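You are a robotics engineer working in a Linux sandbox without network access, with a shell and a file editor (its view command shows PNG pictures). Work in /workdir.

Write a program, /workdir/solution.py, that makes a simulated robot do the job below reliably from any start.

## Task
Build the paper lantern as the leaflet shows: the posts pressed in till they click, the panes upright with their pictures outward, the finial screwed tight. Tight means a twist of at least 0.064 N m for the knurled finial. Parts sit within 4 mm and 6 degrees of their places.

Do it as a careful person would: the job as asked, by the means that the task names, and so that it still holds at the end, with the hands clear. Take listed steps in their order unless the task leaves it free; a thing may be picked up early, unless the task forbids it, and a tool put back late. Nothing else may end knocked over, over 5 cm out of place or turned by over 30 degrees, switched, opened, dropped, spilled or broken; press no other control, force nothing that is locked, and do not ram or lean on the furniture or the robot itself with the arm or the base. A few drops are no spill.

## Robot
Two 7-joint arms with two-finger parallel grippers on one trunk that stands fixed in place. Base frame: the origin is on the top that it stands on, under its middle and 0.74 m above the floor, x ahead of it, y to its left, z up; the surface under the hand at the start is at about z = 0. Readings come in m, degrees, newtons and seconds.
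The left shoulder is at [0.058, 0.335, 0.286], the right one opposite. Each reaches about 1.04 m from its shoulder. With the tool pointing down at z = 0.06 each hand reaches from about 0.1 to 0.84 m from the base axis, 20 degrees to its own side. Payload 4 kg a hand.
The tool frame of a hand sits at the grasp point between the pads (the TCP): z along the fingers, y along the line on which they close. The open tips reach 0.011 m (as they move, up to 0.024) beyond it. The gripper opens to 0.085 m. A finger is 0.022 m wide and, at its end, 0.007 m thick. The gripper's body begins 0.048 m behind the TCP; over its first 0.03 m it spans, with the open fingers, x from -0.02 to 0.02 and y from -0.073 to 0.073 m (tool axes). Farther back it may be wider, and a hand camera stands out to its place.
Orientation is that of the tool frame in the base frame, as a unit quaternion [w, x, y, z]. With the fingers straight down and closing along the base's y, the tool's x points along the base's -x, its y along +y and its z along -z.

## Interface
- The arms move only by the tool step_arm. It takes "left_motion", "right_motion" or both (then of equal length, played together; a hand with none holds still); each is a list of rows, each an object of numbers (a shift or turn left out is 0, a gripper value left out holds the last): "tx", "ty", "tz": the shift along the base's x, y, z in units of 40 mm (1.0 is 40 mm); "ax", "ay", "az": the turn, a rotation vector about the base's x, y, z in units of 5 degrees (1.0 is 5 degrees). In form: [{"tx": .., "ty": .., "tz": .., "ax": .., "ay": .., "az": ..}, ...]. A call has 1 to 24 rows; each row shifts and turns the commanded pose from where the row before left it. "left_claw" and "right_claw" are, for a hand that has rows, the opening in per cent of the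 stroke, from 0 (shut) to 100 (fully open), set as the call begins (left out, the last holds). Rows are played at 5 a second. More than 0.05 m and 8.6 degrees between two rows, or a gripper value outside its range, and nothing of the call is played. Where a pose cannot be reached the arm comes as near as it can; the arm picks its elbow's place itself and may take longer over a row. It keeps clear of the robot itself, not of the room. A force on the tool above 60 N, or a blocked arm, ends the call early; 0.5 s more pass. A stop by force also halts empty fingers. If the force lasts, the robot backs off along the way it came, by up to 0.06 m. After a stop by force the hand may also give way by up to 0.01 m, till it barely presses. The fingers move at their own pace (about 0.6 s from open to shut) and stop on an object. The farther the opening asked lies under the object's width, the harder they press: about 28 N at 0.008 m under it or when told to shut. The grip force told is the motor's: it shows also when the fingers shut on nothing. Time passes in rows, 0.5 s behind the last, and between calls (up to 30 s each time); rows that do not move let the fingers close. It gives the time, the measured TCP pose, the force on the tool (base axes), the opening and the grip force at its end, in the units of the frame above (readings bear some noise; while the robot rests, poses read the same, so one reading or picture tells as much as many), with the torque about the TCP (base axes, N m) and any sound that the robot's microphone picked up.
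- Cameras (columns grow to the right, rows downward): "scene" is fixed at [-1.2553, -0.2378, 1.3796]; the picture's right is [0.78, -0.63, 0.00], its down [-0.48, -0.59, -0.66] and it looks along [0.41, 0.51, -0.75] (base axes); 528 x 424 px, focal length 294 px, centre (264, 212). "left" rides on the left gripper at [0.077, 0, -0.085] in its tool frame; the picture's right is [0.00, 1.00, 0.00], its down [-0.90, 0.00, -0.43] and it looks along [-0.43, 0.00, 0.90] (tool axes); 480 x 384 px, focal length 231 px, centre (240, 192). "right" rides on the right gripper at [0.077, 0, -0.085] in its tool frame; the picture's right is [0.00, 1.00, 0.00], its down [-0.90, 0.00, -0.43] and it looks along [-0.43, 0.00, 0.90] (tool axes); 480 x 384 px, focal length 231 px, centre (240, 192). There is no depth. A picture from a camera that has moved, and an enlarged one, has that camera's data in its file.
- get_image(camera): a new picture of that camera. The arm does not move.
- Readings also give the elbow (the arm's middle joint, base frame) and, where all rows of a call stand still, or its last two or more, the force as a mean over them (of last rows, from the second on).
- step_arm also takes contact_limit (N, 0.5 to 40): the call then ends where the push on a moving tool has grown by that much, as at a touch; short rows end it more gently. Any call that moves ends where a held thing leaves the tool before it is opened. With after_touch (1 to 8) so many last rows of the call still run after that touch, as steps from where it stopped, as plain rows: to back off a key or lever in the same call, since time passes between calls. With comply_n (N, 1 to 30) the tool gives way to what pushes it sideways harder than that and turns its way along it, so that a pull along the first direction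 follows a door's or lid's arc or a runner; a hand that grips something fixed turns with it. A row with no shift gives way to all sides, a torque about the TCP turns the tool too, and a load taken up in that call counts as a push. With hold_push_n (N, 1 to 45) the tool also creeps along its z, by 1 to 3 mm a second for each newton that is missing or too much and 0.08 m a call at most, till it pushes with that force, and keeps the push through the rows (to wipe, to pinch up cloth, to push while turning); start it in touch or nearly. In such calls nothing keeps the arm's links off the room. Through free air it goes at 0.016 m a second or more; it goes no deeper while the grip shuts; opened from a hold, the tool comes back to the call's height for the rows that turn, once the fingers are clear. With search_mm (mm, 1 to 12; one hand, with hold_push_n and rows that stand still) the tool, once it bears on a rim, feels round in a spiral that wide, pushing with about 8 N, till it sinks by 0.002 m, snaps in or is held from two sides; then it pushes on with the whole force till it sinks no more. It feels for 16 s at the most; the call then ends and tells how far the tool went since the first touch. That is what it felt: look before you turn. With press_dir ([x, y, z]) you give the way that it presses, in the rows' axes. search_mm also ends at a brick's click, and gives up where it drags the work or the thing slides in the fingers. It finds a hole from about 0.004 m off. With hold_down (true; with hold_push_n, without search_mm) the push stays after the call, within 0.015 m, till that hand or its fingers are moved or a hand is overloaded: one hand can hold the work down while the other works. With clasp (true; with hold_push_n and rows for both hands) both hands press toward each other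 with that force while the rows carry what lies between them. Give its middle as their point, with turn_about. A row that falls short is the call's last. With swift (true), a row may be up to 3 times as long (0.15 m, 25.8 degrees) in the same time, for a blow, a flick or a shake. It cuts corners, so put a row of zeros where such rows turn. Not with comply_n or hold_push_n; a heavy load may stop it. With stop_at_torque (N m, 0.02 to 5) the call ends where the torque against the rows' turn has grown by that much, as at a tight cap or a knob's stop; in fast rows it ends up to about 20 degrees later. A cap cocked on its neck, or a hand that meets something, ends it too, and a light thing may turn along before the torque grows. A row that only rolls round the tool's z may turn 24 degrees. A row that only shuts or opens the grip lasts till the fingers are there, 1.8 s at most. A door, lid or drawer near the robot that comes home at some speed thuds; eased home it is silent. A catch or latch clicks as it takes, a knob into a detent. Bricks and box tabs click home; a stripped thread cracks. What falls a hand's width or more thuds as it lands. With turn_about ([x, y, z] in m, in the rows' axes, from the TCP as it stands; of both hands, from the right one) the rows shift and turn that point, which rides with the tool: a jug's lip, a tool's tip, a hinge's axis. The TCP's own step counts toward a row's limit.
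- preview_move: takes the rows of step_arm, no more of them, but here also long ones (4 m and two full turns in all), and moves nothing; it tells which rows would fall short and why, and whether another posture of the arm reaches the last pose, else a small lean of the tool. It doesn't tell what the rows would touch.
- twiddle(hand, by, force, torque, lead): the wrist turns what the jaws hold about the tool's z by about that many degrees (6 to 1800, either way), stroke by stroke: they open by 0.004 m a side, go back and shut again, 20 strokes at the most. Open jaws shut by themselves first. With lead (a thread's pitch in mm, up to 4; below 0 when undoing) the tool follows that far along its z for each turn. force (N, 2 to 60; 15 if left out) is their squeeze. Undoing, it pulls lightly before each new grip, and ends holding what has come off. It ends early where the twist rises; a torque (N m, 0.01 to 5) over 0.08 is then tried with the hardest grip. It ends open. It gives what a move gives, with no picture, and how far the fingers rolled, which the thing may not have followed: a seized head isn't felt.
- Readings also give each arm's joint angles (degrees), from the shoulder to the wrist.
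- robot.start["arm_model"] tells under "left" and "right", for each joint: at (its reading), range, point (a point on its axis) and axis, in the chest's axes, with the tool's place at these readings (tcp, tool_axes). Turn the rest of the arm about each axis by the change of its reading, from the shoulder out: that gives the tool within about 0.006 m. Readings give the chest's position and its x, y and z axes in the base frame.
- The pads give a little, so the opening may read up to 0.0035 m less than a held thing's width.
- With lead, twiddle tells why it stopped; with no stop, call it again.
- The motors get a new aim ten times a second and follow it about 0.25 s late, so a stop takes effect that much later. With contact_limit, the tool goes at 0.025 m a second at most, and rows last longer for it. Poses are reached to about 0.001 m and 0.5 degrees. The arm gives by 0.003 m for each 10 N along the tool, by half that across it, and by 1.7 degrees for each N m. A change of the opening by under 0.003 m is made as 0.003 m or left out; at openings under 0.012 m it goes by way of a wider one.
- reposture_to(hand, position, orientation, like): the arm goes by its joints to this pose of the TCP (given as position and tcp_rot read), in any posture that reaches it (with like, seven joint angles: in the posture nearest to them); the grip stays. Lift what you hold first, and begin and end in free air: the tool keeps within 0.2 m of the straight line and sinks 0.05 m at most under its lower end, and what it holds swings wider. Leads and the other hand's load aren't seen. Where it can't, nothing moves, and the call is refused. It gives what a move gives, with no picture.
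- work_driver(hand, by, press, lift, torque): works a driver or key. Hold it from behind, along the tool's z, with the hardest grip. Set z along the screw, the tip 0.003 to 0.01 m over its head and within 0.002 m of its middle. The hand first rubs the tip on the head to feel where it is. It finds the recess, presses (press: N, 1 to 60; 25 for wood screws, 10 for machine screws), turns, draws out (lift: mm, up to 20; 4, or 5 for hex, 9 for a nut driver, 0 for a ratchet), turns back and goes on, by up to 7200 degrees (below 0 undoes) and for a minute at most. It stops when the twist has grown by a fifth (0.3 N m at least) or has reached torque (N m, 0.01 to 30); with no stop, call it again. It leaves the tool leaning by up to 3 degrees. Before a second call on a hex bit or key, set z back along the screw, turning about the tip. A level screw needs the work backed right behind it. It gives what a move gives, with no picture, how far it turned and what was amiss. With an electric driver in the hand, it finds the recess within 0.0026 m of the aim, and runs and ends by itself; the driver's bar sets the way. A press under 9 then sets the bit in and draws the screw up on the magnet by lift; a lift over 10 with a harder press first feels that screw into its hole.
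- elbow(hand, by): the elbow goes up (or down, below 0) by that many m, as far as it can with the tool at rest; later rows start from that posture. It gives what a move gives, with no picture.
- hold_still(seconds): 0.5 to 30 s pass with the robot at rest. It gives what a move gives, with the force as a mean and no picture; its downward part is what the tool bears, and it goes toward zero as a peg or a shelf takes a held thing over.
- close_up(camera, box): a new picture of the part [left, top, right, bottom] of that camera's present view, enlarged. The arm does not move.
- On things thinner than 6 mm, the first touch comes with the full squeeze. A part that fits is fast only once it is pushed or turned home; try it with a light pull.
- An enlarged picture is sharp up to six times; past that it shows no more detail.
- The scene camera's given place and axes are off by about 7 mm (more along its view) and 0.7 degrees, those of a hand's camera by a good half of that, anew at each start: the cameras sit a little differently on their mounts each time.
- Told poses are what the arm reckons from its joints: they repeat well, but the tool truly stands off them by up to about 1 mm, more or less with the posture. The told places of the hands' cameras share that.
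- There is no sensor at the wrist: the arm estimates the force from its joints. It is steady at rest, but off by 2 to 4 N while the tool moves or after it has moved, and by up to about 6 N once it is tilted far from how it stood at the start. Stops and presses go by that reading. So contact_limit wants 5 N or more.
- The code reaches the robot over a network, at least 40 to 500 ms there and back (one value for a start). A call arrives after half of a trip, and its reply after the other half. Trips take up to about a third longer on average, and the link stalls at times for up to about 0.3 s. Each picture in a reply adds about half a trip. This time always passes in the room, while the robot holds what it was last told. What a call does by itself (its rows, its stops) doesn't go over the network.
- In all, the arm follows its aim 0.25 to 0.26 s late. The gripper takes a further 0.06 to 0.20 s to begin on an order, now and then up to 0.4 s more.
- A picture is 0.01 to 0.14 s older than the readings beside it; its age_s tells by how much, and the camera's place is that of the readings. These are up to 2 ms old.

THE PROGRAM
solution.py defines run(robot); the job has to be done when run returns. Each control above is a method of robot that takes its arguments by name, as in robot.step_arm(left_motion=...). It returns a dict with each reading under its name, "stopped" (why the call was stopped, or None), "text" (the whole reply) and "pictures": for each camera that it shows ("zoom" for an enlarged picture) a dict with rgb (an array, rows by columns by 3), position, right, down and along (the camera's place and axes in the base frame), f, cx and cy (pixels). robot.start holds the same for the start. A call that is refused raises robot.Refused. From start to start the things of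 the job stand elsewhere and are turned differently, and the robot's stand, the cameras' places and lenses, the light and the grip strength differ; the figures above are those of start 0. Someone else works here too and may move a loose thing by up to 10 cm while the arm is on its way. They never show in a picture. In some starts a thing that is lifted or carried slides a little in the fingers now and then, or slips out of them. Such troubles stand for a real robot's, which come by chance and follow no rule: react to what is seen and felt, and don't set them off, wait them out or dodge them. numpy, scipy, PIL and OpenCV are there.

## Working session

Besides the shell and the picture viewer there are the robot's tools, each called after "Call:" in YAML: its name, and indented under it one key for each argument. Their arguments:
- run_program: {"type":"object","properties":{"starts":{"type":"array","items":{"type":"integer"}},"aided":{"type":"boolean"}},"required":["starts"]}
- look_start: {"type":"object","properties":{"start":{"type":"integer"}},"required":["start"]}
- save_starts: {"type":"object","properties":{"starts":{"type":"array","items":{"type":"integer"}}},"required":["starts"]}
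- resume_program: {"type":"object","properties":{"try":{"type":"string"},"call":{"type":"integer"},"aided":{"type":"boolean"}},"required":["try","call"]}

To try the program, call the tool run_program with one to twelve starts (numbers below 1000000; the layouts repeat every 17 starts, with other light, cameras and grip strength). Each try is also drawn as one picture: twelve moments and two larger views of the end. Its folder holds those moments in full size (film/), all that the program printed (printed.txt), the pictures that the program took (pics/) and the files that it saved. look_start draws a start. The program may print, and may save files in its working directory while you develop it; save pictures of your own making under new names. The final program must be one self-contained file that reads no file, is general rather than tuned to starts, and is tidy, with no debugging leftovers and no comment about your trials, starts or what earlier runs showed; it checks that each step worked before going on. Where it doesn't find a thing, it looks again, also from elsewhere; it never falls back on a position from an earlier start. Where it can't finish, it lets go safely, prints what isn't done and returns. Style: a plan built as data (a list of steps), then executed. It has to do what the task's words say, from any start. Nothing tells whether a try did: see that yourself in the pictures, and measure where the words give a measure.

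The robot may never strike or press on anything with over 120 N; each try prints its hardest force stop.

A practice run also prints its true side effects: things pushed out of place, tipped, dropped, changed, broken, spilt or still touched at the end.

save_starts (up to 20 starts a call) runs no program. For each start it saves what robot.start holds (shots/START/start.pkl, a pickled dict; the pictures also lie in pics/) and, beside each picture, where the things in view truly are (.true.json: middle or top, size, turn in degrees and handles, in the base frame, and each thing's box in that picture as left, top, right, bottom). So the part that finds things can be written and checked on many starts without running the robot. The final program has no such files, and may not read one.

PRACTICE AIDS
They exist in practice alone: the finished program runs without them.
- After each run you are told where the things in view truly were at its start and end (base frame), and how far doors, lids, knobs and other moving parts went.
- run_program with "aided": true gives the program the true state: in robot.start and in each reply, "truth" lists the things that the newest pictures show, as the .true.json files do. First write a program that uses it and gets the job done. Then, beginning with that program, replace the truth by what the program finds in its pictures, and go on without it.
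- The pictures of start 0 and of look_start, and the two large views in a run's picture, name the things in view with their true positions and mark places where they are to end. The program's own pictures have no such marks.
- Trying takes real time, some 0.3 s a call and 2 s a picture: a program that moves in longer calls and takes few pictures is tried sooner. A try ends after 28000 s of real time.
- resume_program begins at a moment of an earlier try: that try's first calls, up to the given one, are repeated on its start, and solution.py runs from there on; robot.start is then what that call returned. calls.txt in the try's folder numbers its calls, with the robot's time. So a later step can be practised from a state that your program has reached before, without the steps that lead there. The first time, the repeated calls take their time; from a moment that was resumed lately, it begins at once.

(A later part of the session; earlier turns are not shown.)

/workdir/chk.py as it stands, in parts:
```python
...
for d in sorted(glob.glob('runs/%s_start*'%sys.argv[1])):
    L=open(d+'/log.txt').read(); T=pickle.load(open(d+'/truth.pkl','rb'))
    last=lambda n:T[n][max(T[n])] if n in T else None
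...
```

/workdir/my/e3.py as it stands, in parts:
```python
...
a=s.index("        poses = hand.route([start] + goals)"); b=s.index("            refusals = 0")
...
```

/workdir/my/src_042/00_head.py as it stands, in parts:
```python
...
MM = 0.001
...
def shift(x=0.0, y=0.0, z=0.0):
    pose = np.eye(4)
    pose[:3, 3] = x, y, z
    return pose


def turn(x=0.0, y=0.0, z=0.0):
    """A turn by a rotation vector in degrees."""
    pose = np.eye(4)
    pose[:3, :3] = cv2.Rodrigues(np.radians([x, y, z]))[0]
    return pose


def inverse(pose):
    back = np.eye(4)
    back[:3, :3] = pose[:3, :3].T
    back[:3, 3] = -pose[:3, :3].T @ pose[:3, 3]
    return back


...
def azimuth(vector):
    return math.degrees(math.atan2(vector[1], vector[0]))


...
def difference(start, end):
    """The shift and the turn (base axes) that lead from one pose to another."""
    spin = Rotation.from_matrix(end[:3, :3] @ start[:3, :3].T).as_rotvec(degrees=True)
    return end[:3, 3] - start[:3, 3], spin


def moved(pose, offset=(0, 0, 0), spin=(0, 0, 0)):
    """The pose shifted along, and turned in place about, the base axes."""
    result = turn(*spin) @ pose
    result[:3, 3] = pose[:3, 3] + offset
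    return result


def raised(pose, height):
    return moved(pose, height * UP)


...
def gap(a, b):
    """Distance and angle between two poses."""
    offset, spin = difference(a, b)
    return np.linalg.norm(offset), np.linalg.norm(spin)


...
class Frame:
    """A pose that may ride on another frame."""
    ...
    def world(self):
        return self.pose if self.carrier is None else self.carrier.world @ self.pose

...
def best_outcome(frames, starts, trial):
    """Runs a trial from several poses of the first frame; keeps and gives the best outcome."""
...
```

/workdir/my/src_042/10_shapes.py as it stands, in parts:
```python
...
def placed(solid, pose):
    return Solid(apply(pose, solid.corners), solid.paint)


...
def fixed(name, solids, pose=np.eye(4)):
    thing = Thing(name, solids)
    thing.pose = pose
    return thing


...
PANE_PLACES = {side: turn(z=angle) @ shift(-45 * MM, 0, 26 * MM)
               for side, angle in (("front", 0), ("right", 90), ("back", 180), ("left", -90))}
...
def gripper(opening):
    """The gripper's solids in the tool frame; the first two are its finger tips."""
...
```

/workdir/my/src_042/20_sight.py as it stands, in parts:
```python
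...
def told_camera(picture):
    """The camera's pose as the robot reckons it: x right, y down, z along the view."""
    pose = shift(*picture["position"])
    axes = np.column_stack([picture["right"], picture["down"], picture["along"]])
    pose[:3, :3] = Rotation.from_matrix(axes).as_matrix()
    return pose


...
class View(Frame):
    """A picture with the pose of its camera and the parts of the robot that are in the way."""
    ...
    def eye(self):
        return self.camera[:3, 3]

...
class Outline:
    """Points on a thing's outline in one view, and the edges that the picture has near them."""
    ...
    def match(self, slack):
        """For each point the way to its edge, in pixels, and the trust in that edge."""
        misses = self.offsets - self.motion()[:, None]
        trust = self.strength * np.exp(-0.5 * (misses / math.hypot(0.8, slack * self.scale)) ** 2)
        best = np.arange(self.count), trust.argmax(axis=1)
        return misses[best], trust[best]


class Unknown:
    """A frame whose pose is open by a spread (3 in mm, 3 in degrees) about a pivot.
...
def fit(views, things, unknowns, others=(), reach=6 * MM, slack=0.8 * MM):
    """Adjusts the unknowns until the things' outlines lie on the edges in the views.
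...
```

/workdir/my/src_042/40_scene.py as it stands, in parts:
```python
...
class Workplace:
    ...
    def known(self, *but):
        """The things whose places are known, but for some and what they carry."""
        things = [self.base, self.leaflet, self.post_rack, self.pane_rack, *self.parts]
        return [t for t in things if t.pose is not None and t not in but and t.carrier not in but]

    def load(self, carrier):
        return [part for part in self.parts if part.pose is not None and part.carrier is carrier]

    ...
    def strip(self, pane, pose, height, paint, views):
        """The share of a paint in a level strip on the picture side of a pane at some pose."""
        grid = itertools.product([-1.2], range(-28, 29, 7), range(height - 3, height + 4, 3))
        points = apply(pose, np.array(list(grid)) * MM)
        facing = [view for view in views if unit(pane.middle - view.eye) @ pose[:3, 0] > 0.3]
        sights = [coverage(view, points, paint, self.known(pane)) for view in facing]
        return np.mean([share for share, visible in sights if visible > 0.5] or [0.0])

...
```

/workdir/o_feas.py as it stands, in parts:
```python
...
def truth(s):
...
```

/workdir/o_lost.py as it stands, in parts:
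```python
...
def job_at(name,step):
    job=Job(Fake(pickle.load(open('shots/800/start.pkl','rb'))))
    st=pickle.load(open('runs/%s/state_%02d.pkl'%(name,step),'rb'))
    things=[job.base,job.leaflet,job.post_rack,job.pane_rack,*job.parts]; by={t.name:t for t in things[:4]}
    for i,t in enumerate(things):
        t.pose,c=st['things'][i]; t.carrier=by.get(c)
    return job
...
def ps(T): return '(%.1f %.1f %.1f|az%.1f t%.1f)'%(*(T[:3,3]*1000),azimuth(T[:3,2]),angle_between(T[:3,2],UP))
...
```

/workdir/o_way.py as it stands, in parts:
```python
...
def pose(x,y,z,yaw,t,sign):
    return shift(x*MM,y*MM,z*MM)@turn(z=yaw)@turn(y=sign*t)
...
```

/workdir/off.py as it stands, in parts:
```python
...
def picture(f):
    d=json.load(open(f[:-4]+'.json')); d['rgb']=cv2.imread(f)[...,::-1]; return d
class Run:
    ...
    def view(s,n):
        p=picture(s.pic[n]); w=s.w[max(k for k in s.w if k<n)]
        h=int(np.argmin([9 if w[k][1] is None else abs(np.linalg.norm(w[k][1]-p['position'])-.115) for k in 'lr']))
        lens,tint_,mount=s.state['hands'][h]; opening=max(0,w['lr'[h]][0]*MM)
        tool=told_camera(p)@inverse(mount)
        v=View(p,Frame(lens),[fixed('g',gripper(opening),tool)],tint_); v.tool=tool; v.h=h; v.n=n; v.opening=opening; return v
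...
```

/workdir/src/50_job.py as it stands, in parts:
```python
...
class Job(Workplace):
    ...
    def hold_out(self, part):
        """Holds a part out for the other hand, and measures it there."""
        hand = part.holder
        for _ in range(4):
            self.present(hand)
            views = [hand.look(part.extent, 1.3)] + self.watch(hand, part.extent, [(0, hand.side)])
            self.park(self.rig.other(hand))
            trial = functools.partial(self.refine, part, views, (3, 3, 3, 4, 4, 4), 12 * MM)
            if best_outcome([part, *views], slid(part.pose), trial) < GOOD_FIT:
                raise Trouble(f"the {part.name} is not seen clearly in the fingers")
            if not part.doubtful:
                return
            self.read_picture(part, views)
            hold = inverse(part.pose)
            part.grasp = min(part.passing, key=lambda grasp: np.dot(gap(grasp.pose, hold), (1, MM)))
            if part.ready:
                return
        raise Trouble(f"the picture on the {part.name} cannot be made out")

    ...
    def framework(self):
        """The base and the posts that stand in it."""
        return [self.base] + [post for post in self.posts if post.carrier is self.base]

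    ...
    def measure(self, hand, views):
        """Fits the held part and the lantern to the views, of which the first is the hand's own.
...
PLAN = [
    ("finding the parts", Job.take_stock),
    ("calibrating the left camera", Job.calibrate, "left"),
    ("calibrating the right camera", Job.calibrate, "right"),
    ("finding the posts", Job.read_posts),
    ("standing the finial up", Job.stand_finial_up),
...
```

```bash
cd /workdir && cat > o_1021.py <<'E'
from o_lost import *
job=job_at('047_start1021',11); st=pickle.load(open('runs/047_start1021/state_11.pkl','rb'))
hand=job.rig.hands[0]; part=job.panes['house']
def V(n,h):
    p=off.picture(f'runs/042_start1021/pics/{n}_zoom.png'); lens,tint_,mount=st['hands'][h]
    tool=told_camera(p)@inverse(mount); return p,tool,Frame(lens),tint_
def draw(views,things):
    ims=[]
    for v in views:
        im=v.rgb[...,::-1].astype(np.uint8).copy()
        for t in things:
            o=Outline(v,t,[u for u in job.known() if u is not t],3*MM)
            if o.count:
                for p,w in zip(o.pixels,o.match(.4*MM)[1]):
                    x,y=np.rint(p).astype(int); im[y:y+2,x:x+2]=(0,255,0) if w>.2 else (255,0,255)
        ims.append(cv2.rotate(im,cv2.ROTATE_180))
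    return np.hstack(ims)
def case(a,b,base):
    pa,ta,la,ia=V(a,0); pb,tb,lb,ib=V(b,1)
    G=[fixed('g',gripper(.0023),ta),fixed('g',gripper(.085),tb)]
    views=[View(pa,la,G,ia),View(pb,lb,G,ib)]; P0=views[1].pose
    hand.pose=ta; job.base.pose=base
    g=min(part.grasps,key=lambda g:np.dot(gap(ta@inverse(g.pose),raised(base@PANE_PLACES['back'],.122)),(1,MM)))
    part.grasp=g; part.pose=inverse(g.pose); part.carrier=hand; hand.held=part
    s=job.measure(hand,views); o,sp=difference(inverse(g.pose),part.pose)
    rel=inverse(job.base.world@PANE_PLACES['back'])@part.world
    print(a,'tool',(ta[:3,3]*1e3).round(1),'%.2f'%s,'rel',(rel[:3,3]*1e3).round(1),'inhand',(o*1e3).round(1),sp.round(1),'base',ps(job.base.pose),'y%.1f'%azimuth(job.base.pose[:3,0]),'view',(difference(P0,views[1].pose)[0]*1e3).round(1),difference(P0,views[1].pose)[1].round(2))
    return draw(views,[part,*job.framework()])
if __name__=='__main__':
    B=job.base.pose.copy(); print(ps(B))
    ims=[case(a,a+1,B) for a in (380,384,405,428,447,469,473)]
    cv2.imwrite('my/a.png',np.vstack([np.hstack(ims[:2]),np.hstack([ims[2],ims[6]])]))
E
python3 o_1021.py
```

```text
(299.5 98.9 1.9|az67.1 t0.5)
380 tool [343.9  99.3 256.3] 0.89 rel [ -0.6   3.  127. ] inhand [ 2.1 -1.1 -9.5] [ 0.2 -0.1  0. ] base (299.4 98.5 1.9|az77.2 t0.4) y0.0 view [ 2.   0.5 -0.8] [-0.04 -0.08  0.05]
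384 tool [342.2  99.8 249.3] 0.90 rel [  1.8   2.6 122.3] inhand [ 2.1 -1.1 -0.7] [ 0.2 -0.1  0.1] base (299.4 98.4 1.7|az82.1 t0.4) y-0.0 view [2.2 0.3 0.5] [-0.05 -0.13  0.06]
405 tool [343.2 100.2 254.3] 0.91 rel [  1.2   2.  128.3] inhand [ 2.1 -0.4 -1.4] [-0.2  0.2 -0.1] base (299.4 98.4 1.5|az74.4 t0.4) y-0.1 view [0.9 0.6 2.3] [-0.06 -0.11  0.12]
428 tool [343.1 100.  254.5] 0.89 rel [  1.    2.9 128.1] inhand [ 2.1 -0.4 -1. ] [-0.3  0.2 -0.1] base (299.4 98.6 1.5|az76.1 t0.4) y-0.0 view [0.5 0.8 2. ] [ 0.06 -0.09  0.04]
447 tool [343.4  99.8 255.8] 0.87 rel [  0.2   2.9 129.5] inhand [  2.9  -0.8 -12. ] [-0.   0.6 -0. ] base (299.3 98.5 1.4|az79.4 t0.3) y-0.1 view [1.9 0.4 0.8] [-0.09 -0.14  0.12]
469 tool [342.9 100.4 255.7] 0.89 rel [  1.4   0.5 120.8] inhand [ 1.5 -0.3 -4. ] [-0.1  0.6 -0.3] base (299.8 98.3 2.0|az82.8 t0.4) y-0.0 view [ 0.4  1.1 -2.7] [0.12 0.25 0.11]
473 tool [342.7  99.  249.4] 0.89 rel [  1.3   1.7 123.5] inhand [ 1.4 -0.5 -1.3] [-0.2  0.6 -0. ] base (299.6 98.5 1.3|az80.6 t0.4) y-0.1 view [1.1 1.4 1.7] [ 0.01 -0.13  0.17]
```

```bash
cd /workdir && cat > solution.py <<'E'
def run(robot):
    print(' | '.join(l for l in robot.start['text'].split('\n') if not any(k in l for k in ('chest','elbow','joint','right_'))))
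    robot.get_image(camera='left'); robot.close_up(camera='right', box=[160,100,320,228])
E
sed -n '/fit060/,/meas066/p' runs/047_start1021/log.txt | grep -E "^ +#" | tail -5 | cut -c1-150
```

```text
      #355 t550.9 step l n1  P[344.2, 99.2, 249.0] F[0.1, -0.1, 0.1] w2.3/21 J31,12,-9,105,2,64,49 
      #358 t554.4 step r n11 {'right_claw': 100.0} P[306.4, -378.4, 404.1] F[0.1, -2.8, -0.5] w85.1/0 J-4,-4,7,93,0,98,-2 
      #359 t557.3 step r n11 {'right_claw': 100.0} P[242.3, -186.4, 387.7] F[0.7, -2.6, -1.1] w85.1/0 J24,0,-22,94,6,101,20 
      #360 t560.1 step r n11 {'right_claw': 100.0} P[178.7, 5.8, 371.1] F[0.7, -1.9, -0.4] w85.1/0 J56,20,-46,82,31,104,41 
      #361 t562.0 step r n6 {'right_claw': 100.0} P[146.6, 101.6, 362.8] F[0.5, -0.5, -1.7] w85.1/0 J65,26,-53,81,47,97,62 
```

Call:
resume_program:
  try: "042_start1021"
  call: 367

```text
start 1021: the program ran to its end; ended at 563 s after 2 calls; force stops 0; side effects: lantern house is still touched; picture: runs/048_start1021/film.png
truly, at the start (base frame, m): battery tea light middle [0.242, -0.277, 0.019], turned 176.0 degrees; star pane middle [0.268, 0.406, 0.058], turned -90.0 degrees; tree pane middle [0.194, 0.29, 0.058], turned -90.0 degrees; moon pane middle [0.194, 0.406, 0.058], turned -90.0 degrees; house pane middle [0.274, 0.29, 0.058], turned -90.0 degrees; lantern roof middle [0.378, -0.084, 0.029], turned -174.0 degrees; grooved post middle [0.211, -0.047, 0.069], turned -126.0 degrees; grooved post middle [0.26, -0.082, 0.069], turned -126.0 degrees; grooved post middle [0.176, -0.096, 0.069], turned -126.0 degrees; grooved post middle [0.225, -0.131, 0.069], turned -126.0 degrees; knurled finial middle [0.437, 0.182, 0.012], turned 46.0 degrees; leaflet middle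 [0.604, 0.08, 0.133], turned -90.0 degrees; folded pink t-shirt middle [0.539, 0.435, 0.031], turned 91.0 degrees; post rack middle [0.218, -0.089, 0.011], turned -126.0 degrees; folded pink t-shirt middle [0.54, 0.444, 0.01], turned 89.0 degrees; lantern base middle [0.3, 0.1, 0.013], turned -90.0 degrees
truly, at the end (base frame, m): battery tea light middle [0.299, 0.099, 0.039], turned 175.0 degrees; star pane middle [0.268, 0.406, 0.058], turned -90.0 degrees; tree pane middle [0.194, 0.29, 0.058], turned -90.0 degrees; moon pane middle [0.194, 0.406, 0.058], turned -90.0 degrees; house pane middle [0.344, 0.095, 0.185], turned 90.0 degrees; lantern roof middle [0.378, -0.084, 0.029], turned -174.0 degrees; grooved post middle [0.255, 0.145, 0.073], turned -90.0 degrees; grooved post middle [0.345, 0.145, 0.073], turned -90.0 degrees; grooved post middle [0.255, 0.055, 0.073], turned -90.0 degrees; grooved post middle [0.345, 0.055, 0.073], turned -90.0 degrees; knurled finial middle [0.45, -0.381, 0.016], turned 79.0 degrees; lantern base middle [0.3, 0.1, 0.013], turned -90.0 degrees; leaflet middle [0.604, 0.08, 0.133], turned -90.0 degrees; post rack middle [0.217, -0.089, 0.011], turned -126.0 degrees; pane rack middle [0.231, 0.348, 0.011], turned -90.0 degrees; folded pink t-shirt middle [0.539, 0.435, 0.031], turned 91.0 degrees
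time: 562.8 | left_position: [0.3439, 0.0939, 0.2334] | left_tcp_rot: [-0.024, 0.707, -0.706, -0.018] | left_wrist_force: [1.1, 1.8, -0.1] | left_wrist_torque: [0.07, -0.01, 0.16] | left_grip_width: 0.0023 | left_grasp_force: 21.3 | stopped in row 13 (left hand): the force on the tool changed by as much as was asked; the commanded pose now lies on the row's line, as far along as the tool got
```

```bash
cd /workdir && cat > o_hov.py <<'E'
from o_lost import *
st=pickle.load(open('runs/047_start1021/state_11.pkl','rb'))
for name in ('042_start1021','047_start1021'):
    fs=sorted(glob.glob(f'runs/{name}/pics/*_zoom.json'),key=lambda f:int(os.path.basename(f).split('_')[0])); out=[]
    for f in fs:
        p=json.load(open(f)); t=told_camera(p)@inverse(st['hands'][0][2]); n=int(os.path.basename(f).split('_')[0])
        if np.linalg.norm(t[:2,3]-[.3,.1])<.075 and t[2,3]<.275: out.append('%d:(%.0f %.0f %.1f)'%(n,*t[:3,3]*1e3))
    print(name,' '.join(out))
E
python3 o_hov.py
```

```text
042_start1021 36:(315 118 144.9) 41:(351 50 235.1) 46:(278 82 144.8) 49:(289 46 199.1) 61:(312 77 145.2) 66:(354 141 235.9) 70:(281 117 145.8) 74:(259 66 199.2) 181:(345 142 185.4) 184:(345 141 165.1) 217:(346 53 164.4) 248:(256 143 165.3) 281:(255 54 165.9) 321:(299 98 199.0) 326:(299 98 71.4) 337:(299 99 109.8) 368:(344 99 270.7) 371:(343 98 250.0) 380:(344 99 256.3) 384:(342 100 249.3) 405:(343 100 254.3) 428:(343 100 254.5) 447:(343 100 255.8) 469:(343 100 255.7) 473:(343 99 249.4) 483:(343 99 184.8) 503:(294 143 269.7) 506:(294 143 248.7) 520:(293 143 189.3) 562:(298 54 270.8) 565:(299 56 250.7) 579:(301 57 188.3) 599:(256 102 270.4) 602:(257 102 250.3) 619:(255 101 189.6) 641:(299 99 226.8) 644:(299 99 205.1) 652:(299 97 233.6) 672:(301 98 244.8) 675:(301 97 224.0) 694:(300 98 262.8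) 708:(299 97 205.6) 720:(297 99 262.1)
047_start1021 36:(316 118 144.9) 41:(351 51 235.1) 46:(278 82 145.2) 49:(289 47 199.7) 62:(311 76 145.3) 66:(354 142 235.3) 71:(281 117 145.2) 75:(259 67 198.8) 182:(344 142 185.0) 185:(346 141 164.6) 220:(348 52 164.7) 251:(255 143 164.5) 282:(255 54 164.9) 354:(299 98 198.4) 358:(300 99 71.5) 367:(298 97 110.2) 397:(344 99 270.3) 400:(344 99 248.9) 421:(343 103 186.0) 441:(294 142 270.0) 445:(293 143 248.3) 458:(293 143 189.9) 500:(297 54 271.3) 504:(298 55 250.2) 515:(301 56 187.3) 536:(256 102 271.6) 539:(256 102 250.3) 553:(256 101 188.8) 574:(300 100 226.9) 577:(299 98 205.1) 586:(299 97 233.1) 605:(301 97 244.2) 608:(301 97 223.7) 629:(299 98 262.9) 641:(299 97 206.0) 653:(301 101 261.5)
```

```bash
cd /workdir && cat > o_1021b.py <<'E'
import o_1021 as O
from o_1021 import *
B=job.base.pose.copy(); rng=np.random.default_rng(1)
g=min(part.grasps,key=lambda g:np.dot(gap(V(384,0)[1]@inverse(g.pose),raised(B@PANE_PLACES['back'],.122)),(1,MM)))
print(g.price,g.pose[:3,3]*1e3)
def case(a,b,base,show=True):
    pa,ta,la,ia=V(a,0); pb,tb,lb,ib=V(b,1)
    G=[fixed('g',gripper(.0023),ta),fixed('g',gripper(.085),tb)]
    views=[View(pa,la,G,ia),View(pb,lb,G,ib)]; P0=views[1].pose
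    hand.pose=ta; job.base.pose=base
    part.grasp=g; part.pose=inverse(g.pose); part.carrier=hand; hand.held=part
    s=job.measure(hand,views); o,sp=difference(inverse(g.pose),part.pose)
    rel=inverse(job.base.world@PANE_PLACES['back'])@part.world
    err=rel[2,3]*1e3-(ta[2,3]*1e3-127.2)
    if show or abs(err)>2.5: print(a,'%.2f'%s,'err %.1f'%err,'rel',(rel[:3,3]*1e3).round(1),'inhand',(o*1e3).round(1),sp.round(1),'base',ps(job.base.pose),'view',(difference(P0,views[1].pose)[0]*1e3).round(1),difference(P0,views[1].pose)[1].round(2))
    return err,views
if __name__=='__main__':
    bad=[]; E=[]
    for k in range(6):
        base=moved(shift(.3,.099,.0015),rng.normal(0,[.7,.7,.5])*MM,rng.normal(0,.2,3))
        for a,b in((371,377),(384,385),(405,406),(469,470)):
            e,views=case(a,b,base,False); E.append(e)
            if abs(e)>2.5: bad.append(draw(views,[part,*job.framework()]))
    print(np.round(E,1).reshape(-1,4).T)
    if bad: cv2.imwrite('my/a.png',np.vstack(bad[:2]))
E
python3 o_1021b.py
```

```text
0.0 [-7.49879891e-32  1.22464680e-15  1.00000000e+02]
469 0.89 err -7.3 rel [  1.5   1.4 121.1] inhand [ 2.5 -0.3  6.8] [-0.1  0.7 -0.3] base (299.7 98.5 1.8|az77.5 t0.3) view [ 0.1  0.8 -2.3] [0.02 0.26 0.07]
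[[ 0.2  0.7  1.   0.2  0.3  1.2]
 [ 0.5  1.3  1.3  0.8  0.8  1.4]
 [ 1.1  0.8  1.   1.4  1.4  1.3]
 [-7.3  1.7  1.7  1.7  1.6  1.7]]
```

View /workdir/my/a.png

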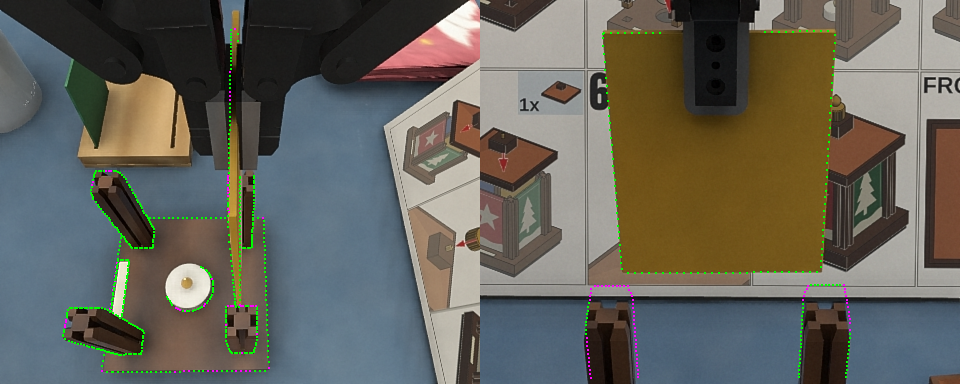

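```bash
cd /workdir && cat > o_rank.py <<'E'
from o_lost import *
NAMES=[s[0] for s in PLAN]
def cases(name):
    r=off.Run(name); L=open(r.dir+'/log.txt').read().split('\n'); step=None; fresh=True
    for i,l in enumerate(L):
        if l.startswith('STEP'): step=next((k for k,n in enumerate(NAMES) if l.startswith('STEP '+n)),None); fresh=True
        if 'TROUBLE' in l or l.startswith('  >'): fresh=fresh and 'read_picture' in l
        m=re.match(r'\s+meas\d+ t\d+ ([a-z ]+?) ([\d.]+) \(([-\d. ]+)\|y([-\d.]+) .*inhand (\[.*?\]) .* base \(([-\d. ]+)\|y([-\d.]+) .* views 2',l)
        if m and fresh and step is not None:
            nxt=next(int(x.split()[0][1:]) for x in L[i:] if x.lstrip().startswith('#'))
            yield r,step,m,[n for n in r.pic if n<nxt][-2:]
def one(r,step,m,ns,rng,slide):
    job=job_at(r.name,step); vs=[r.view(n) for n in ns]
    if vs[0].h==vs[1].h: return
    hand=job.rig.hands[vs[0].h]; hand.pose=vs[0].tool
    G=[v.robot_parts[0] for v in vs]
    views=[View(off.picture(r.pic[n]),Frame(v.lens.pose),G,v.table_tint) for n,v in zip(ns,vs)]
    part=job.posts[step-5] if m[1]=='post' else next(p for p in job.parts if p.name==m[1])
    if step>15: job.base.solids.append(placed(job.roof.solids[0],job.roof.pose))
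    seen=shift(*np.array(m[3].split(),float)*MM)@turn(z=float(m[4])); off_=np.array(eval(m[5]))*MM
    held=inverse(hand.pose)@seen; held[:3,3]-=off_
    g=min(part.grasps,key=lambda g:np.dot(gap(inverse(g.pose),held),(1,MM)))
    taken=inverse(hand.pose)@raised(hand.pose@inverse(g.pose),slide*MM)
    part.grasp=g; part.pose=taken; part.carrier=hand; hand.held=part
    B=shift(*np.array(m[6].split(),float)*MM)@turn(z=float(m[7])); ref=(inverse(B)@seen)[:3,3]
    job.base.pose=moved(B,rng.normal(0,[.7,.7,.5])*MM,rng.normal(0,.15,3))
    views[1].pose=moved(views[1].pose,rng.normal(0,.7,3)*MM,rng.normal(0,.05,3))
    anchor,marks=job.anchor(); pivot=shift(*anchor.middle); self=job
    fit(views[:1],marks,[Unknown(self.base,(2,2,0,0,0,0.7),pivot)],self.known(),8*MM)
    rows=[]
    def trial():
        s0=gap(part.pose,taken)[0]
        unknowns=[Unknown(self.base,(2,2,0.5,0.1,0.1,0.7),pivot,roam=0)]
        unknowns+=[Unknown(view,(1,1,1,0.1,0.1,0.1),roam=2) for view in views[1:]]
        unknowns+=[Unknown(part,(3,0.5,3,0.4,3,0.5),np.eye(4),roam=1.3)]
        sup=fit(views,[part,*marks],unknowns,self.known(),12*MM)
        rows.append([sup[part],np.mean([sup[k] for k in marks]),s0,gap(part.pose,taken)[0],*[u.value@u.value for u in unknowns],*((inverse(self.base.world)@part.world)[:3,3]-ref)/MM])
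        return 0
    best_outcome([part,self.base,*views],[inverse(hand.pose)@raised(hand.pose@taken,s*MM) for s in (0,-8,8,-16,-24)],trial)
    return (r.name,step,m[1],slide,np.array(rows))
if __name__=='__main__':
    k=int(sys.argv[1]); rng=np.random.default_rng(k); out=[]
    names=[d[5:] for d in sorted(glob.glob('runs/04[07]_*')+glob.glob('runs/03[89]_*')) if os.path.exists(d+'/truth.pkl')][::-1][k::2]
    t0=time.time()
    for name in names:
        for c in cases(name):
            for slide in [0,rng.uniform(3,22)]+([0] if 'pane' in c[2][1] else []):
                try: o=one(*c,rng,slide)
                except Exception as e: print(name,c[1],repr(e)); o=None
                if o: out.append(o)
        pickle.dump(out,open(f'my/rank{k}.pkl','wb'))
        if time.time()-t0>480: break
    print(len(out),name)
E
export OMP_NUM_THREADS=1 OPENBLAS_NUM_THREADS=1; (python3 o_rank.py 0 | tail -4) & (python3 o_rank.py 1 | tail -4); wait
cat > o_rank2.py <<'E'
import pickle,numpy as np,collections,itertools
D=sum((pickle.load(open(f'my/rank{k}.pkl','rb')) for k in (0,1)),[])
def ev(f,show=False):
    bad=collections.Counter(); n=0
    for name,step,p,slide,R in D:
        e=np.abs(R[:,7:]).max(1); i=np.argmax(f(R))
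        if e[i]>2.5 and e.min()<2.5:
            bad[p.split()[-1],slide>0]+=1
            if show: print(name,step,p,round(slide),'\n',R[[i,e.argmin()]].round(3))
    return sum(bad.values()),dict(bad)
if __name__=='__main__':
    print(len(D),'no good trial:',collections.Counter((p.split()[-1],s>0) for _,_,p,s,R in D if np.abs(R[:,7:]).max(1).min()>2.5))
    print('old',ev(lambda R:R[:,0]-2*R[:,2]))
    for wm,ws,wv in itertools.product((0,1,2),(2,),(0,.005,.01,.02)):
        print(wm,ws,wv,ev(lambda R:R[:,0]+wm*R[:,1]-ws*R[:,2]-wv*R[:,5]))
E
python3 o_rank2.py
```

```text
169 038_start239
184 038_start256
353 no good trial: Counter({('pane', False): 7, ('pane', True): 6, ('post', False): 1, ('post', True): 1})
old (11, {('pane', True): 6, ('post', True): 2, ('pane', False): 3})
0 2 0 (11, {('pane', True): 6, ('post', True): 2, ('pane', False): 3})
0 2 0.005 (6, {('post', True): 2, ('pane', False): 2, ('pane', True): 2})
0 2 0.01 (10, {('post', True): 2, ('pane', False): 5, ('pane', True): 3})
0 2 0.02 (14, {('pane', False): 8, ('post', True): 2, ('post', False): 1, ('pane', True): 3})
1 2 0 (7, {('post', True): 1, ('pane', True): 4, ('pane', False): 2})
1 2 0.005 (4, {('post', True): 1, ('pane', False): 2, ('pane', True): 1})
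1 2 0.01 (3, {('post', True): 1, ('pane', False): 2})
1 2 0.02 (7, {('pane', False): 4, ('post', True): 1, ('post', False): 1, ('pane', True): 1})
2 2 0 (8, {('pane', False): 3, ('pane', True): 4, ('post', True): 1})
2 2 0.005 (3, {('post', True): 1, ('pane', False): 2})
2 2 0.01 (3, {('post', True): 1, ('pane', False): 2})
2 2 0.02 (6, {('pane', False): 3, ('post', True): 1, ('post', False): 1, ('pane', True): 1})
```

```bash
cd /workdir && cat > o_rank3.py <<'E'
from o_rank2 import *
f=lambda R:R[:,0]+1.5*R[:,1]-2*R[:,2]-.007*R[:,5]
for name,step,p,slide,R in D:
    e=np.abs(R[:,7:]).max(1); i=np.argmax(f(R))
    if e[i]>2.5: print(name,step,p[:5],round(slide),'chosen',R[i,[0,1,2,3,5,7,8,9]].round(2).tolist(),'best',R[e.argmin(),[0,1,2,5,7,8,9]].round(2).tolist() if e.argmin()!=i else '')
E
python3 o_rank3.py
```

```text
040_start276 6 post 10 chosen [0.69, 0.72, 0.02, 0.01, 7.04, -0.83, -0.42, -2.55] best [0.67, 0.72, 0.01, 9.16, -0.58, -0.47, -2.11]
040_start274 12 moon  13 chosen [0.71, 0.84, 0.02, 0.02, 2.97, 0.08, 0.06, 14.99] best [0.71, 0.83, 0.02, 3.24, 0.07, 0.05, 14.7]
040_start274 12 moon  0 chosen [0.76, 0.89, 0.02, 0.02, 2.59, 0.29, 0.74, -15.69] best [0.73, 0.87, 0.01, 1.19, 0.38, 0.58, -0.43]
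040_start274 12 moon  15 chosen [0.68, 0.84, 0.02, 0.02, 4.99, 0.37, 0.3, 15.48] best [0.67, 0.85, 0.02, 5.32, 0.37, 0.26, 15.32]
040_start274 13 tree  0 chosen [0.92, 0.84, 0.0, 0.0, 4.58, -0.88, -0.15, 3.6] best [0.95, 0.67, 0.01, 8.63, 1.34, -0.07, -1.31]
040_start274 13 tree  15 chosen [0.92, 0.83, 0.0, 0.01, 2.54, -0.91, -0.02, 3.77] best [0.94, 0.8, 0.02, 4.37, -0.48, 0.13, 3.16]
040_start274 13 tree  0 chosen [0.94, 0.79, 0.0, 0.0, 5.12, -0.56, 0.05, 3.81] best 
040_start272 5 post 0 chosen [0.52, 0.78, 0.02, 0.03, 4.65, 0.92, -0.01, -6.6] best [0.5, 0.76, 0.02, 4.36, 0.97, -0.05, 4.02]
040_start272 5 post 13 chosen [0.5, 0.75, 0.02, 0.03, 2.49, 0.93, 0.05, 9.5] best 
040_start272 11 house 0 chosen [0.58, 0.82, 0.01, 0.0, 1.66, 1.05, -2.25, -65.98] best [0.44, 0.81, 0.01, 1.97, 1.38, -9.82, -56.26]
040_start272 11 house 9 chosen [0.52, 0.8, 0.0, 0.0, 4.67, 1.19, -2.73, -53.55] best [0.43, 0.81, 0.01, 4.5, 1.25, -9.67, -49.04]
040_start272 11 house 0 chosen [0.58, 0.81, 0.01, 0.0, 3.19, 1.06, -2.23, -65.82] best [0.44, 0.8, 0.01, 3.38, 1.37, -9.86, -56.04]
040_start272 12 moon  0 chosen [0.48, 0.8, 0.0, 0.01, 9.46, 0.32, -0.36, -65.85] best [0.37, 0.8, 0.01, 9.66, -0.82, -0.6, -57.62]
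040_start272 12 moon  16 chosen [0.48, 0.81, 0.02, 0.03, 14.8, -1.82, -0.07, -72.59] best [0.38, 0.78, 0.01, 15.69, 0.92, -0.56, -35.93]
040_start272 12 moon  0 chosen [0.48, 0.8, 0.0, 0.01, 8.67, -0.34, -0.27, -64.56] best [0.36, 0.8, 0.01, 8.87, -0.92, -0.55, -57.58]
040_start272 13 tree  0 chosen [0.61, 0.8, 0.02, 0.02, 12.28, 3.37, -0.37, -81.09] best [0.62, 0.74, 0.01, 11.16, 1.68, -0.52, -55.24]
040_start272 13 tree  20 chosen [0.6, 0.77, 0.0, 0.0, 12.6, 1.54, -0.53, -42.36] best [0.57, 0.76, 0.01, 15.96, 2.32, -0.66, -34.87]
040_start272 13 tree  0 chosen [0.62, 0.78, 0.0, 0.0, 7.28, 4.09, -0.42, -62.58] best [0.57, 0.79, 0.01, 9.13, 2.5, -0.74, -55.32]
```

```bash
cd /workdir && cat > o_rank4.py <<'E'
from o_rank import *
for name in ('040_start272','040_start274','040_start276'):
    d='runs/'+name
    print(name,sum('get_image' in l or 'close_up' in l for l in open(d+'/calls.txt')),len([f for f in glob.glob(d+'/pics/*.png') if '/000' not in f]))
    for r,step,m,ns in cases(name):
        if step in(5,11,12,13): print('  ',m[0].strip()[:150],ns,[(r.view(n).tool[:3,3]*1e3).round().tolist() for n in ns[:1]])
E
python3 o_rank4.py | cut -c1-230 | head -12
```

```text
040_start272 104 104
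   meas038 t274 post 0.80 (346.3 140.9 43.0|y44.9 t0.8) 0.00/0.80/0.81/0.79/0.65/0.60 inhand [-0.2, 0.3, -1.3] [0.1, -0.6, 0.1] base (283.0 140.9 0.3|y-4 [225, 226] [[346.0, 142.0, 189.0]]
   meas062 t502 house pane 0.79 (313.6 108.4 143.7|y135.0 t0.5) 0.00/0.79/0.79/0.76/0.72/0.70 inhand [0.5, -0.6, 6.3] [-0.1, -0.0, -0.0] base (281.9 140. [395, 396] [[313.0, 109.0, 256.0]]
   meas063 t506 house pane 0.80 (313.2 109.3 149.4|y134.9 t0.1) 0.00/0.80/0.79/0.73/0.78/0.71 inhand [-0.6, 0.1, 6.3] [-0.3, -0.0, -0.1] base (281.8 140. [402, 403] [[313.0, 109.0, 186.0]]
   meas068 t560 moon pane 0.92 (316.1 172.0 144.9|y-135.1 t0.2) 0.00/0.90/0.92/0.65/0.92/0.62 inhand [0.7, -0.4, 4.7] [0.2, -0.1, 0.0] base (282.6 140.4  [435, 436] [[316.0, 172.0, 186.0]]
   meas073 t612 tree pane 0.88 (250.9 108.9 147.4|y44.8 t0.3) 0.00/0.89/0.88/0.79/0.75/0.72 inhand [1.2, -0.2, 2.1] [0.1, 0.2, 0.2] base (283.0 140.8 1.5 [469, 470] [[251.0, 110.0, 186.0]]
040_start274 126 126
   meas050 t408 post 0.86 (345.4 44.5 40.8|y0.6 t0.5) 0.00/0.86/0.86/0.85/0.63/0.62 inhand [-0.4, -0.4, -0.4] [-0.1, -0.4, -0.4] base (300.4 0.3 0.3|y-0. [220, 223] [[352.0, 45.0, 164.0]]
   meas073 t725 house pane 0.91 (345.5 -1.9 147.0|y179.5 t0.7) 0.00/0.92/0.92/0.92/0.92/0.60 inhand [0.7, -0.8, 3.1] [0.4, 0.2, 0.4] base (299.4 -0.4 1.2 [397, 403] [[344.0, -1.0, 250.0]]
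   meas078 t784 moon pane 0.76 (302.1 45.4 130.4|y-90.1 t0.9) 0.00/0.71/0.71/0.54/0.76/0.77 inhand [-3.5, 0.6, 20.9] [-0.3, 1.1, -0.2] base (300.7 0.1 1. [434, 437] [[297.0, 46.0, 251.0]]
   meas079 t789 moon pane 0.73 (300.0 44.8 165.2|y-90.0 t0.4) 0.00/0.73/0.73/0.66/0.74/0.76 inhand [0.3, 0.4, 5.9] [0.3, 0.7, -0.1] base (300.6 0.4 1.6|y [440, 441] [[297.0, 45.0, 271.0]]
   meas080 t794 moon pane 0.74 (300.3 44.9 134.0|y-90.0 t0.4) 0.00/0.70/0.70/0.58/0.74/0.73 inhand [-3.6, 0.3, 21.1] [0.0, 0.8, -0.3] base (300.9 0.2 1.6 [444, 445] [[297.0, 46.0, 255.0]]
```

```bash
cd /workdir && python3 -c "
import cv2,numpy as np
cv2.imwrite('my/a.png',np.vstack([cv2.imread('runs/040_start274/fits/%03d.jpg'%n) for n in (78,79)]))"
sed -n '/meas080/,/STEP/p' runs/040_start274/log.txt | cut -c1-150 | head -14; cat > o_flip2.py <<'E'
import glob,re,collections
C=collections.Counter()
for f in sorted(glob.glob('runs/0[34]*/log.txt')):
    for st in re.split(r'\nSTEP ',open(f).read()):
        M=re.findall(r'meas\d+ t\d+ ([a-z ]+?) ([\d.]+) .*inhand \[[-\d.]+, [-\d.]+, ([-\d.]+)\]',st)
        if M:
            C[M[0][0],len(M)]+=1
            if len(M)>2 and 'TROUBLE' not in st: print(f[5:17],M)
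print(sorted(C.items()))
E
python3 o_flip2.py | cut -c1-700
```

```text
   meas080 t794 moon pane 0.74 (300.3 44.9 134.0|y-90.0 t0.4) 0.00/0.70/0.70/0.58/0.74/0.73 inhand [-3.6, 0.3, 21.1] [0.0, 0.8, -0.3] base (300.9 0.2 
      #446 t798.3 step r n3  P[303.7, 44.5, 261.6] F[-1.4, 0.4, -0.6] w2.4/24 J68,17,6,95,8,62,-66 
      #447 t799.6 step r n2  P[303.7, 44.6, 261.6] F[-1.5, 0.3, -0.6] w2.4/24 J68,17,6,95,8,62,-66 
      #448 t800.9 step r n2  P[303.3, 42.9, 261.7] F[-1.3, 0.6, -0.6] w2.4/24 J68,17,6,96,8,62,-66 
      #449 t802.2 step r n2  P[302.8, 44.1, 261.1] F[-0.7, 0.3, -0.7] w2.4/24 J68,17,6,96,8,62,-66 
      #450 t803.5 step r n2  P[304.3, 43.5, 261.3] F[-1.3, 0.1, 0.0] w2.4/24 J68,17,6,96,8,62,-66 
   home_in [-0.4 -0.7 -0.2] -> [-1.   0.3  0.1] ang 0.44
      #451 t808.2 step r n19 {'contact_limit': 7.0} P[297.5, 44.0, 233.7] F[-1.0, -1.1, 1.0] w2.4/24 J72,18,7,101,13,56,-72 
      #452 t812.7 step r n18 {'contact_limit': 8.0} P[297.7, 44.4, 147.6] F[-0.9, 2.3, 3.5] w2.4/24 J73,25,9,109,14,40,-75 
      #453 t814.6 step r n4 {'right_claw': 19.3} P[298.4, 43.5, 147.3] F[-0.8, 0.3, 2.0] w15.9/0 J73,25,9,109,14,40,-75 
      #454 t816.5 step r n5  P[297.7, 43.5, 197.5] F[-1.4, 0.6, 0.0] w15.9/0 J73,21,9,105,13,49,-73 
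   fit081 t816 moon pane 0.95 (300.4 45.8 26.0|y-90.1 t0.1) base 0.82  post 0.88  post 0.88  post 0.94  post 0.92  | base[-0.3,0.2,-0.3,-0.2,0,0.1] Vi
  > read_picture moon pane t816
   snow doubtful False (300.4 45.8 26.0|y-90.1 t0.1)
040_start274 [('moon pane', '0.76', '20.9'), ('moon pane', '0.73', '5.9'), ('moon pane', '0.74', '21.1')]
[(('finial', 1), 39), (('house pane', 1), 38), (('house pane', 2), 2), (('moon pane', 1), 35), (('moon pane', 2), 3), (('moon pane', 3), 2), (('post', 1), 158), (('post', 2), 1), (('roof', 1), 36), (('roof', 2), 3), (('star pane', 1), 37), (('star pane', 2), 2), (('tea light', 1), 40), (('tree pane', 1), 33), (('tree pane', 2), 7)]
```

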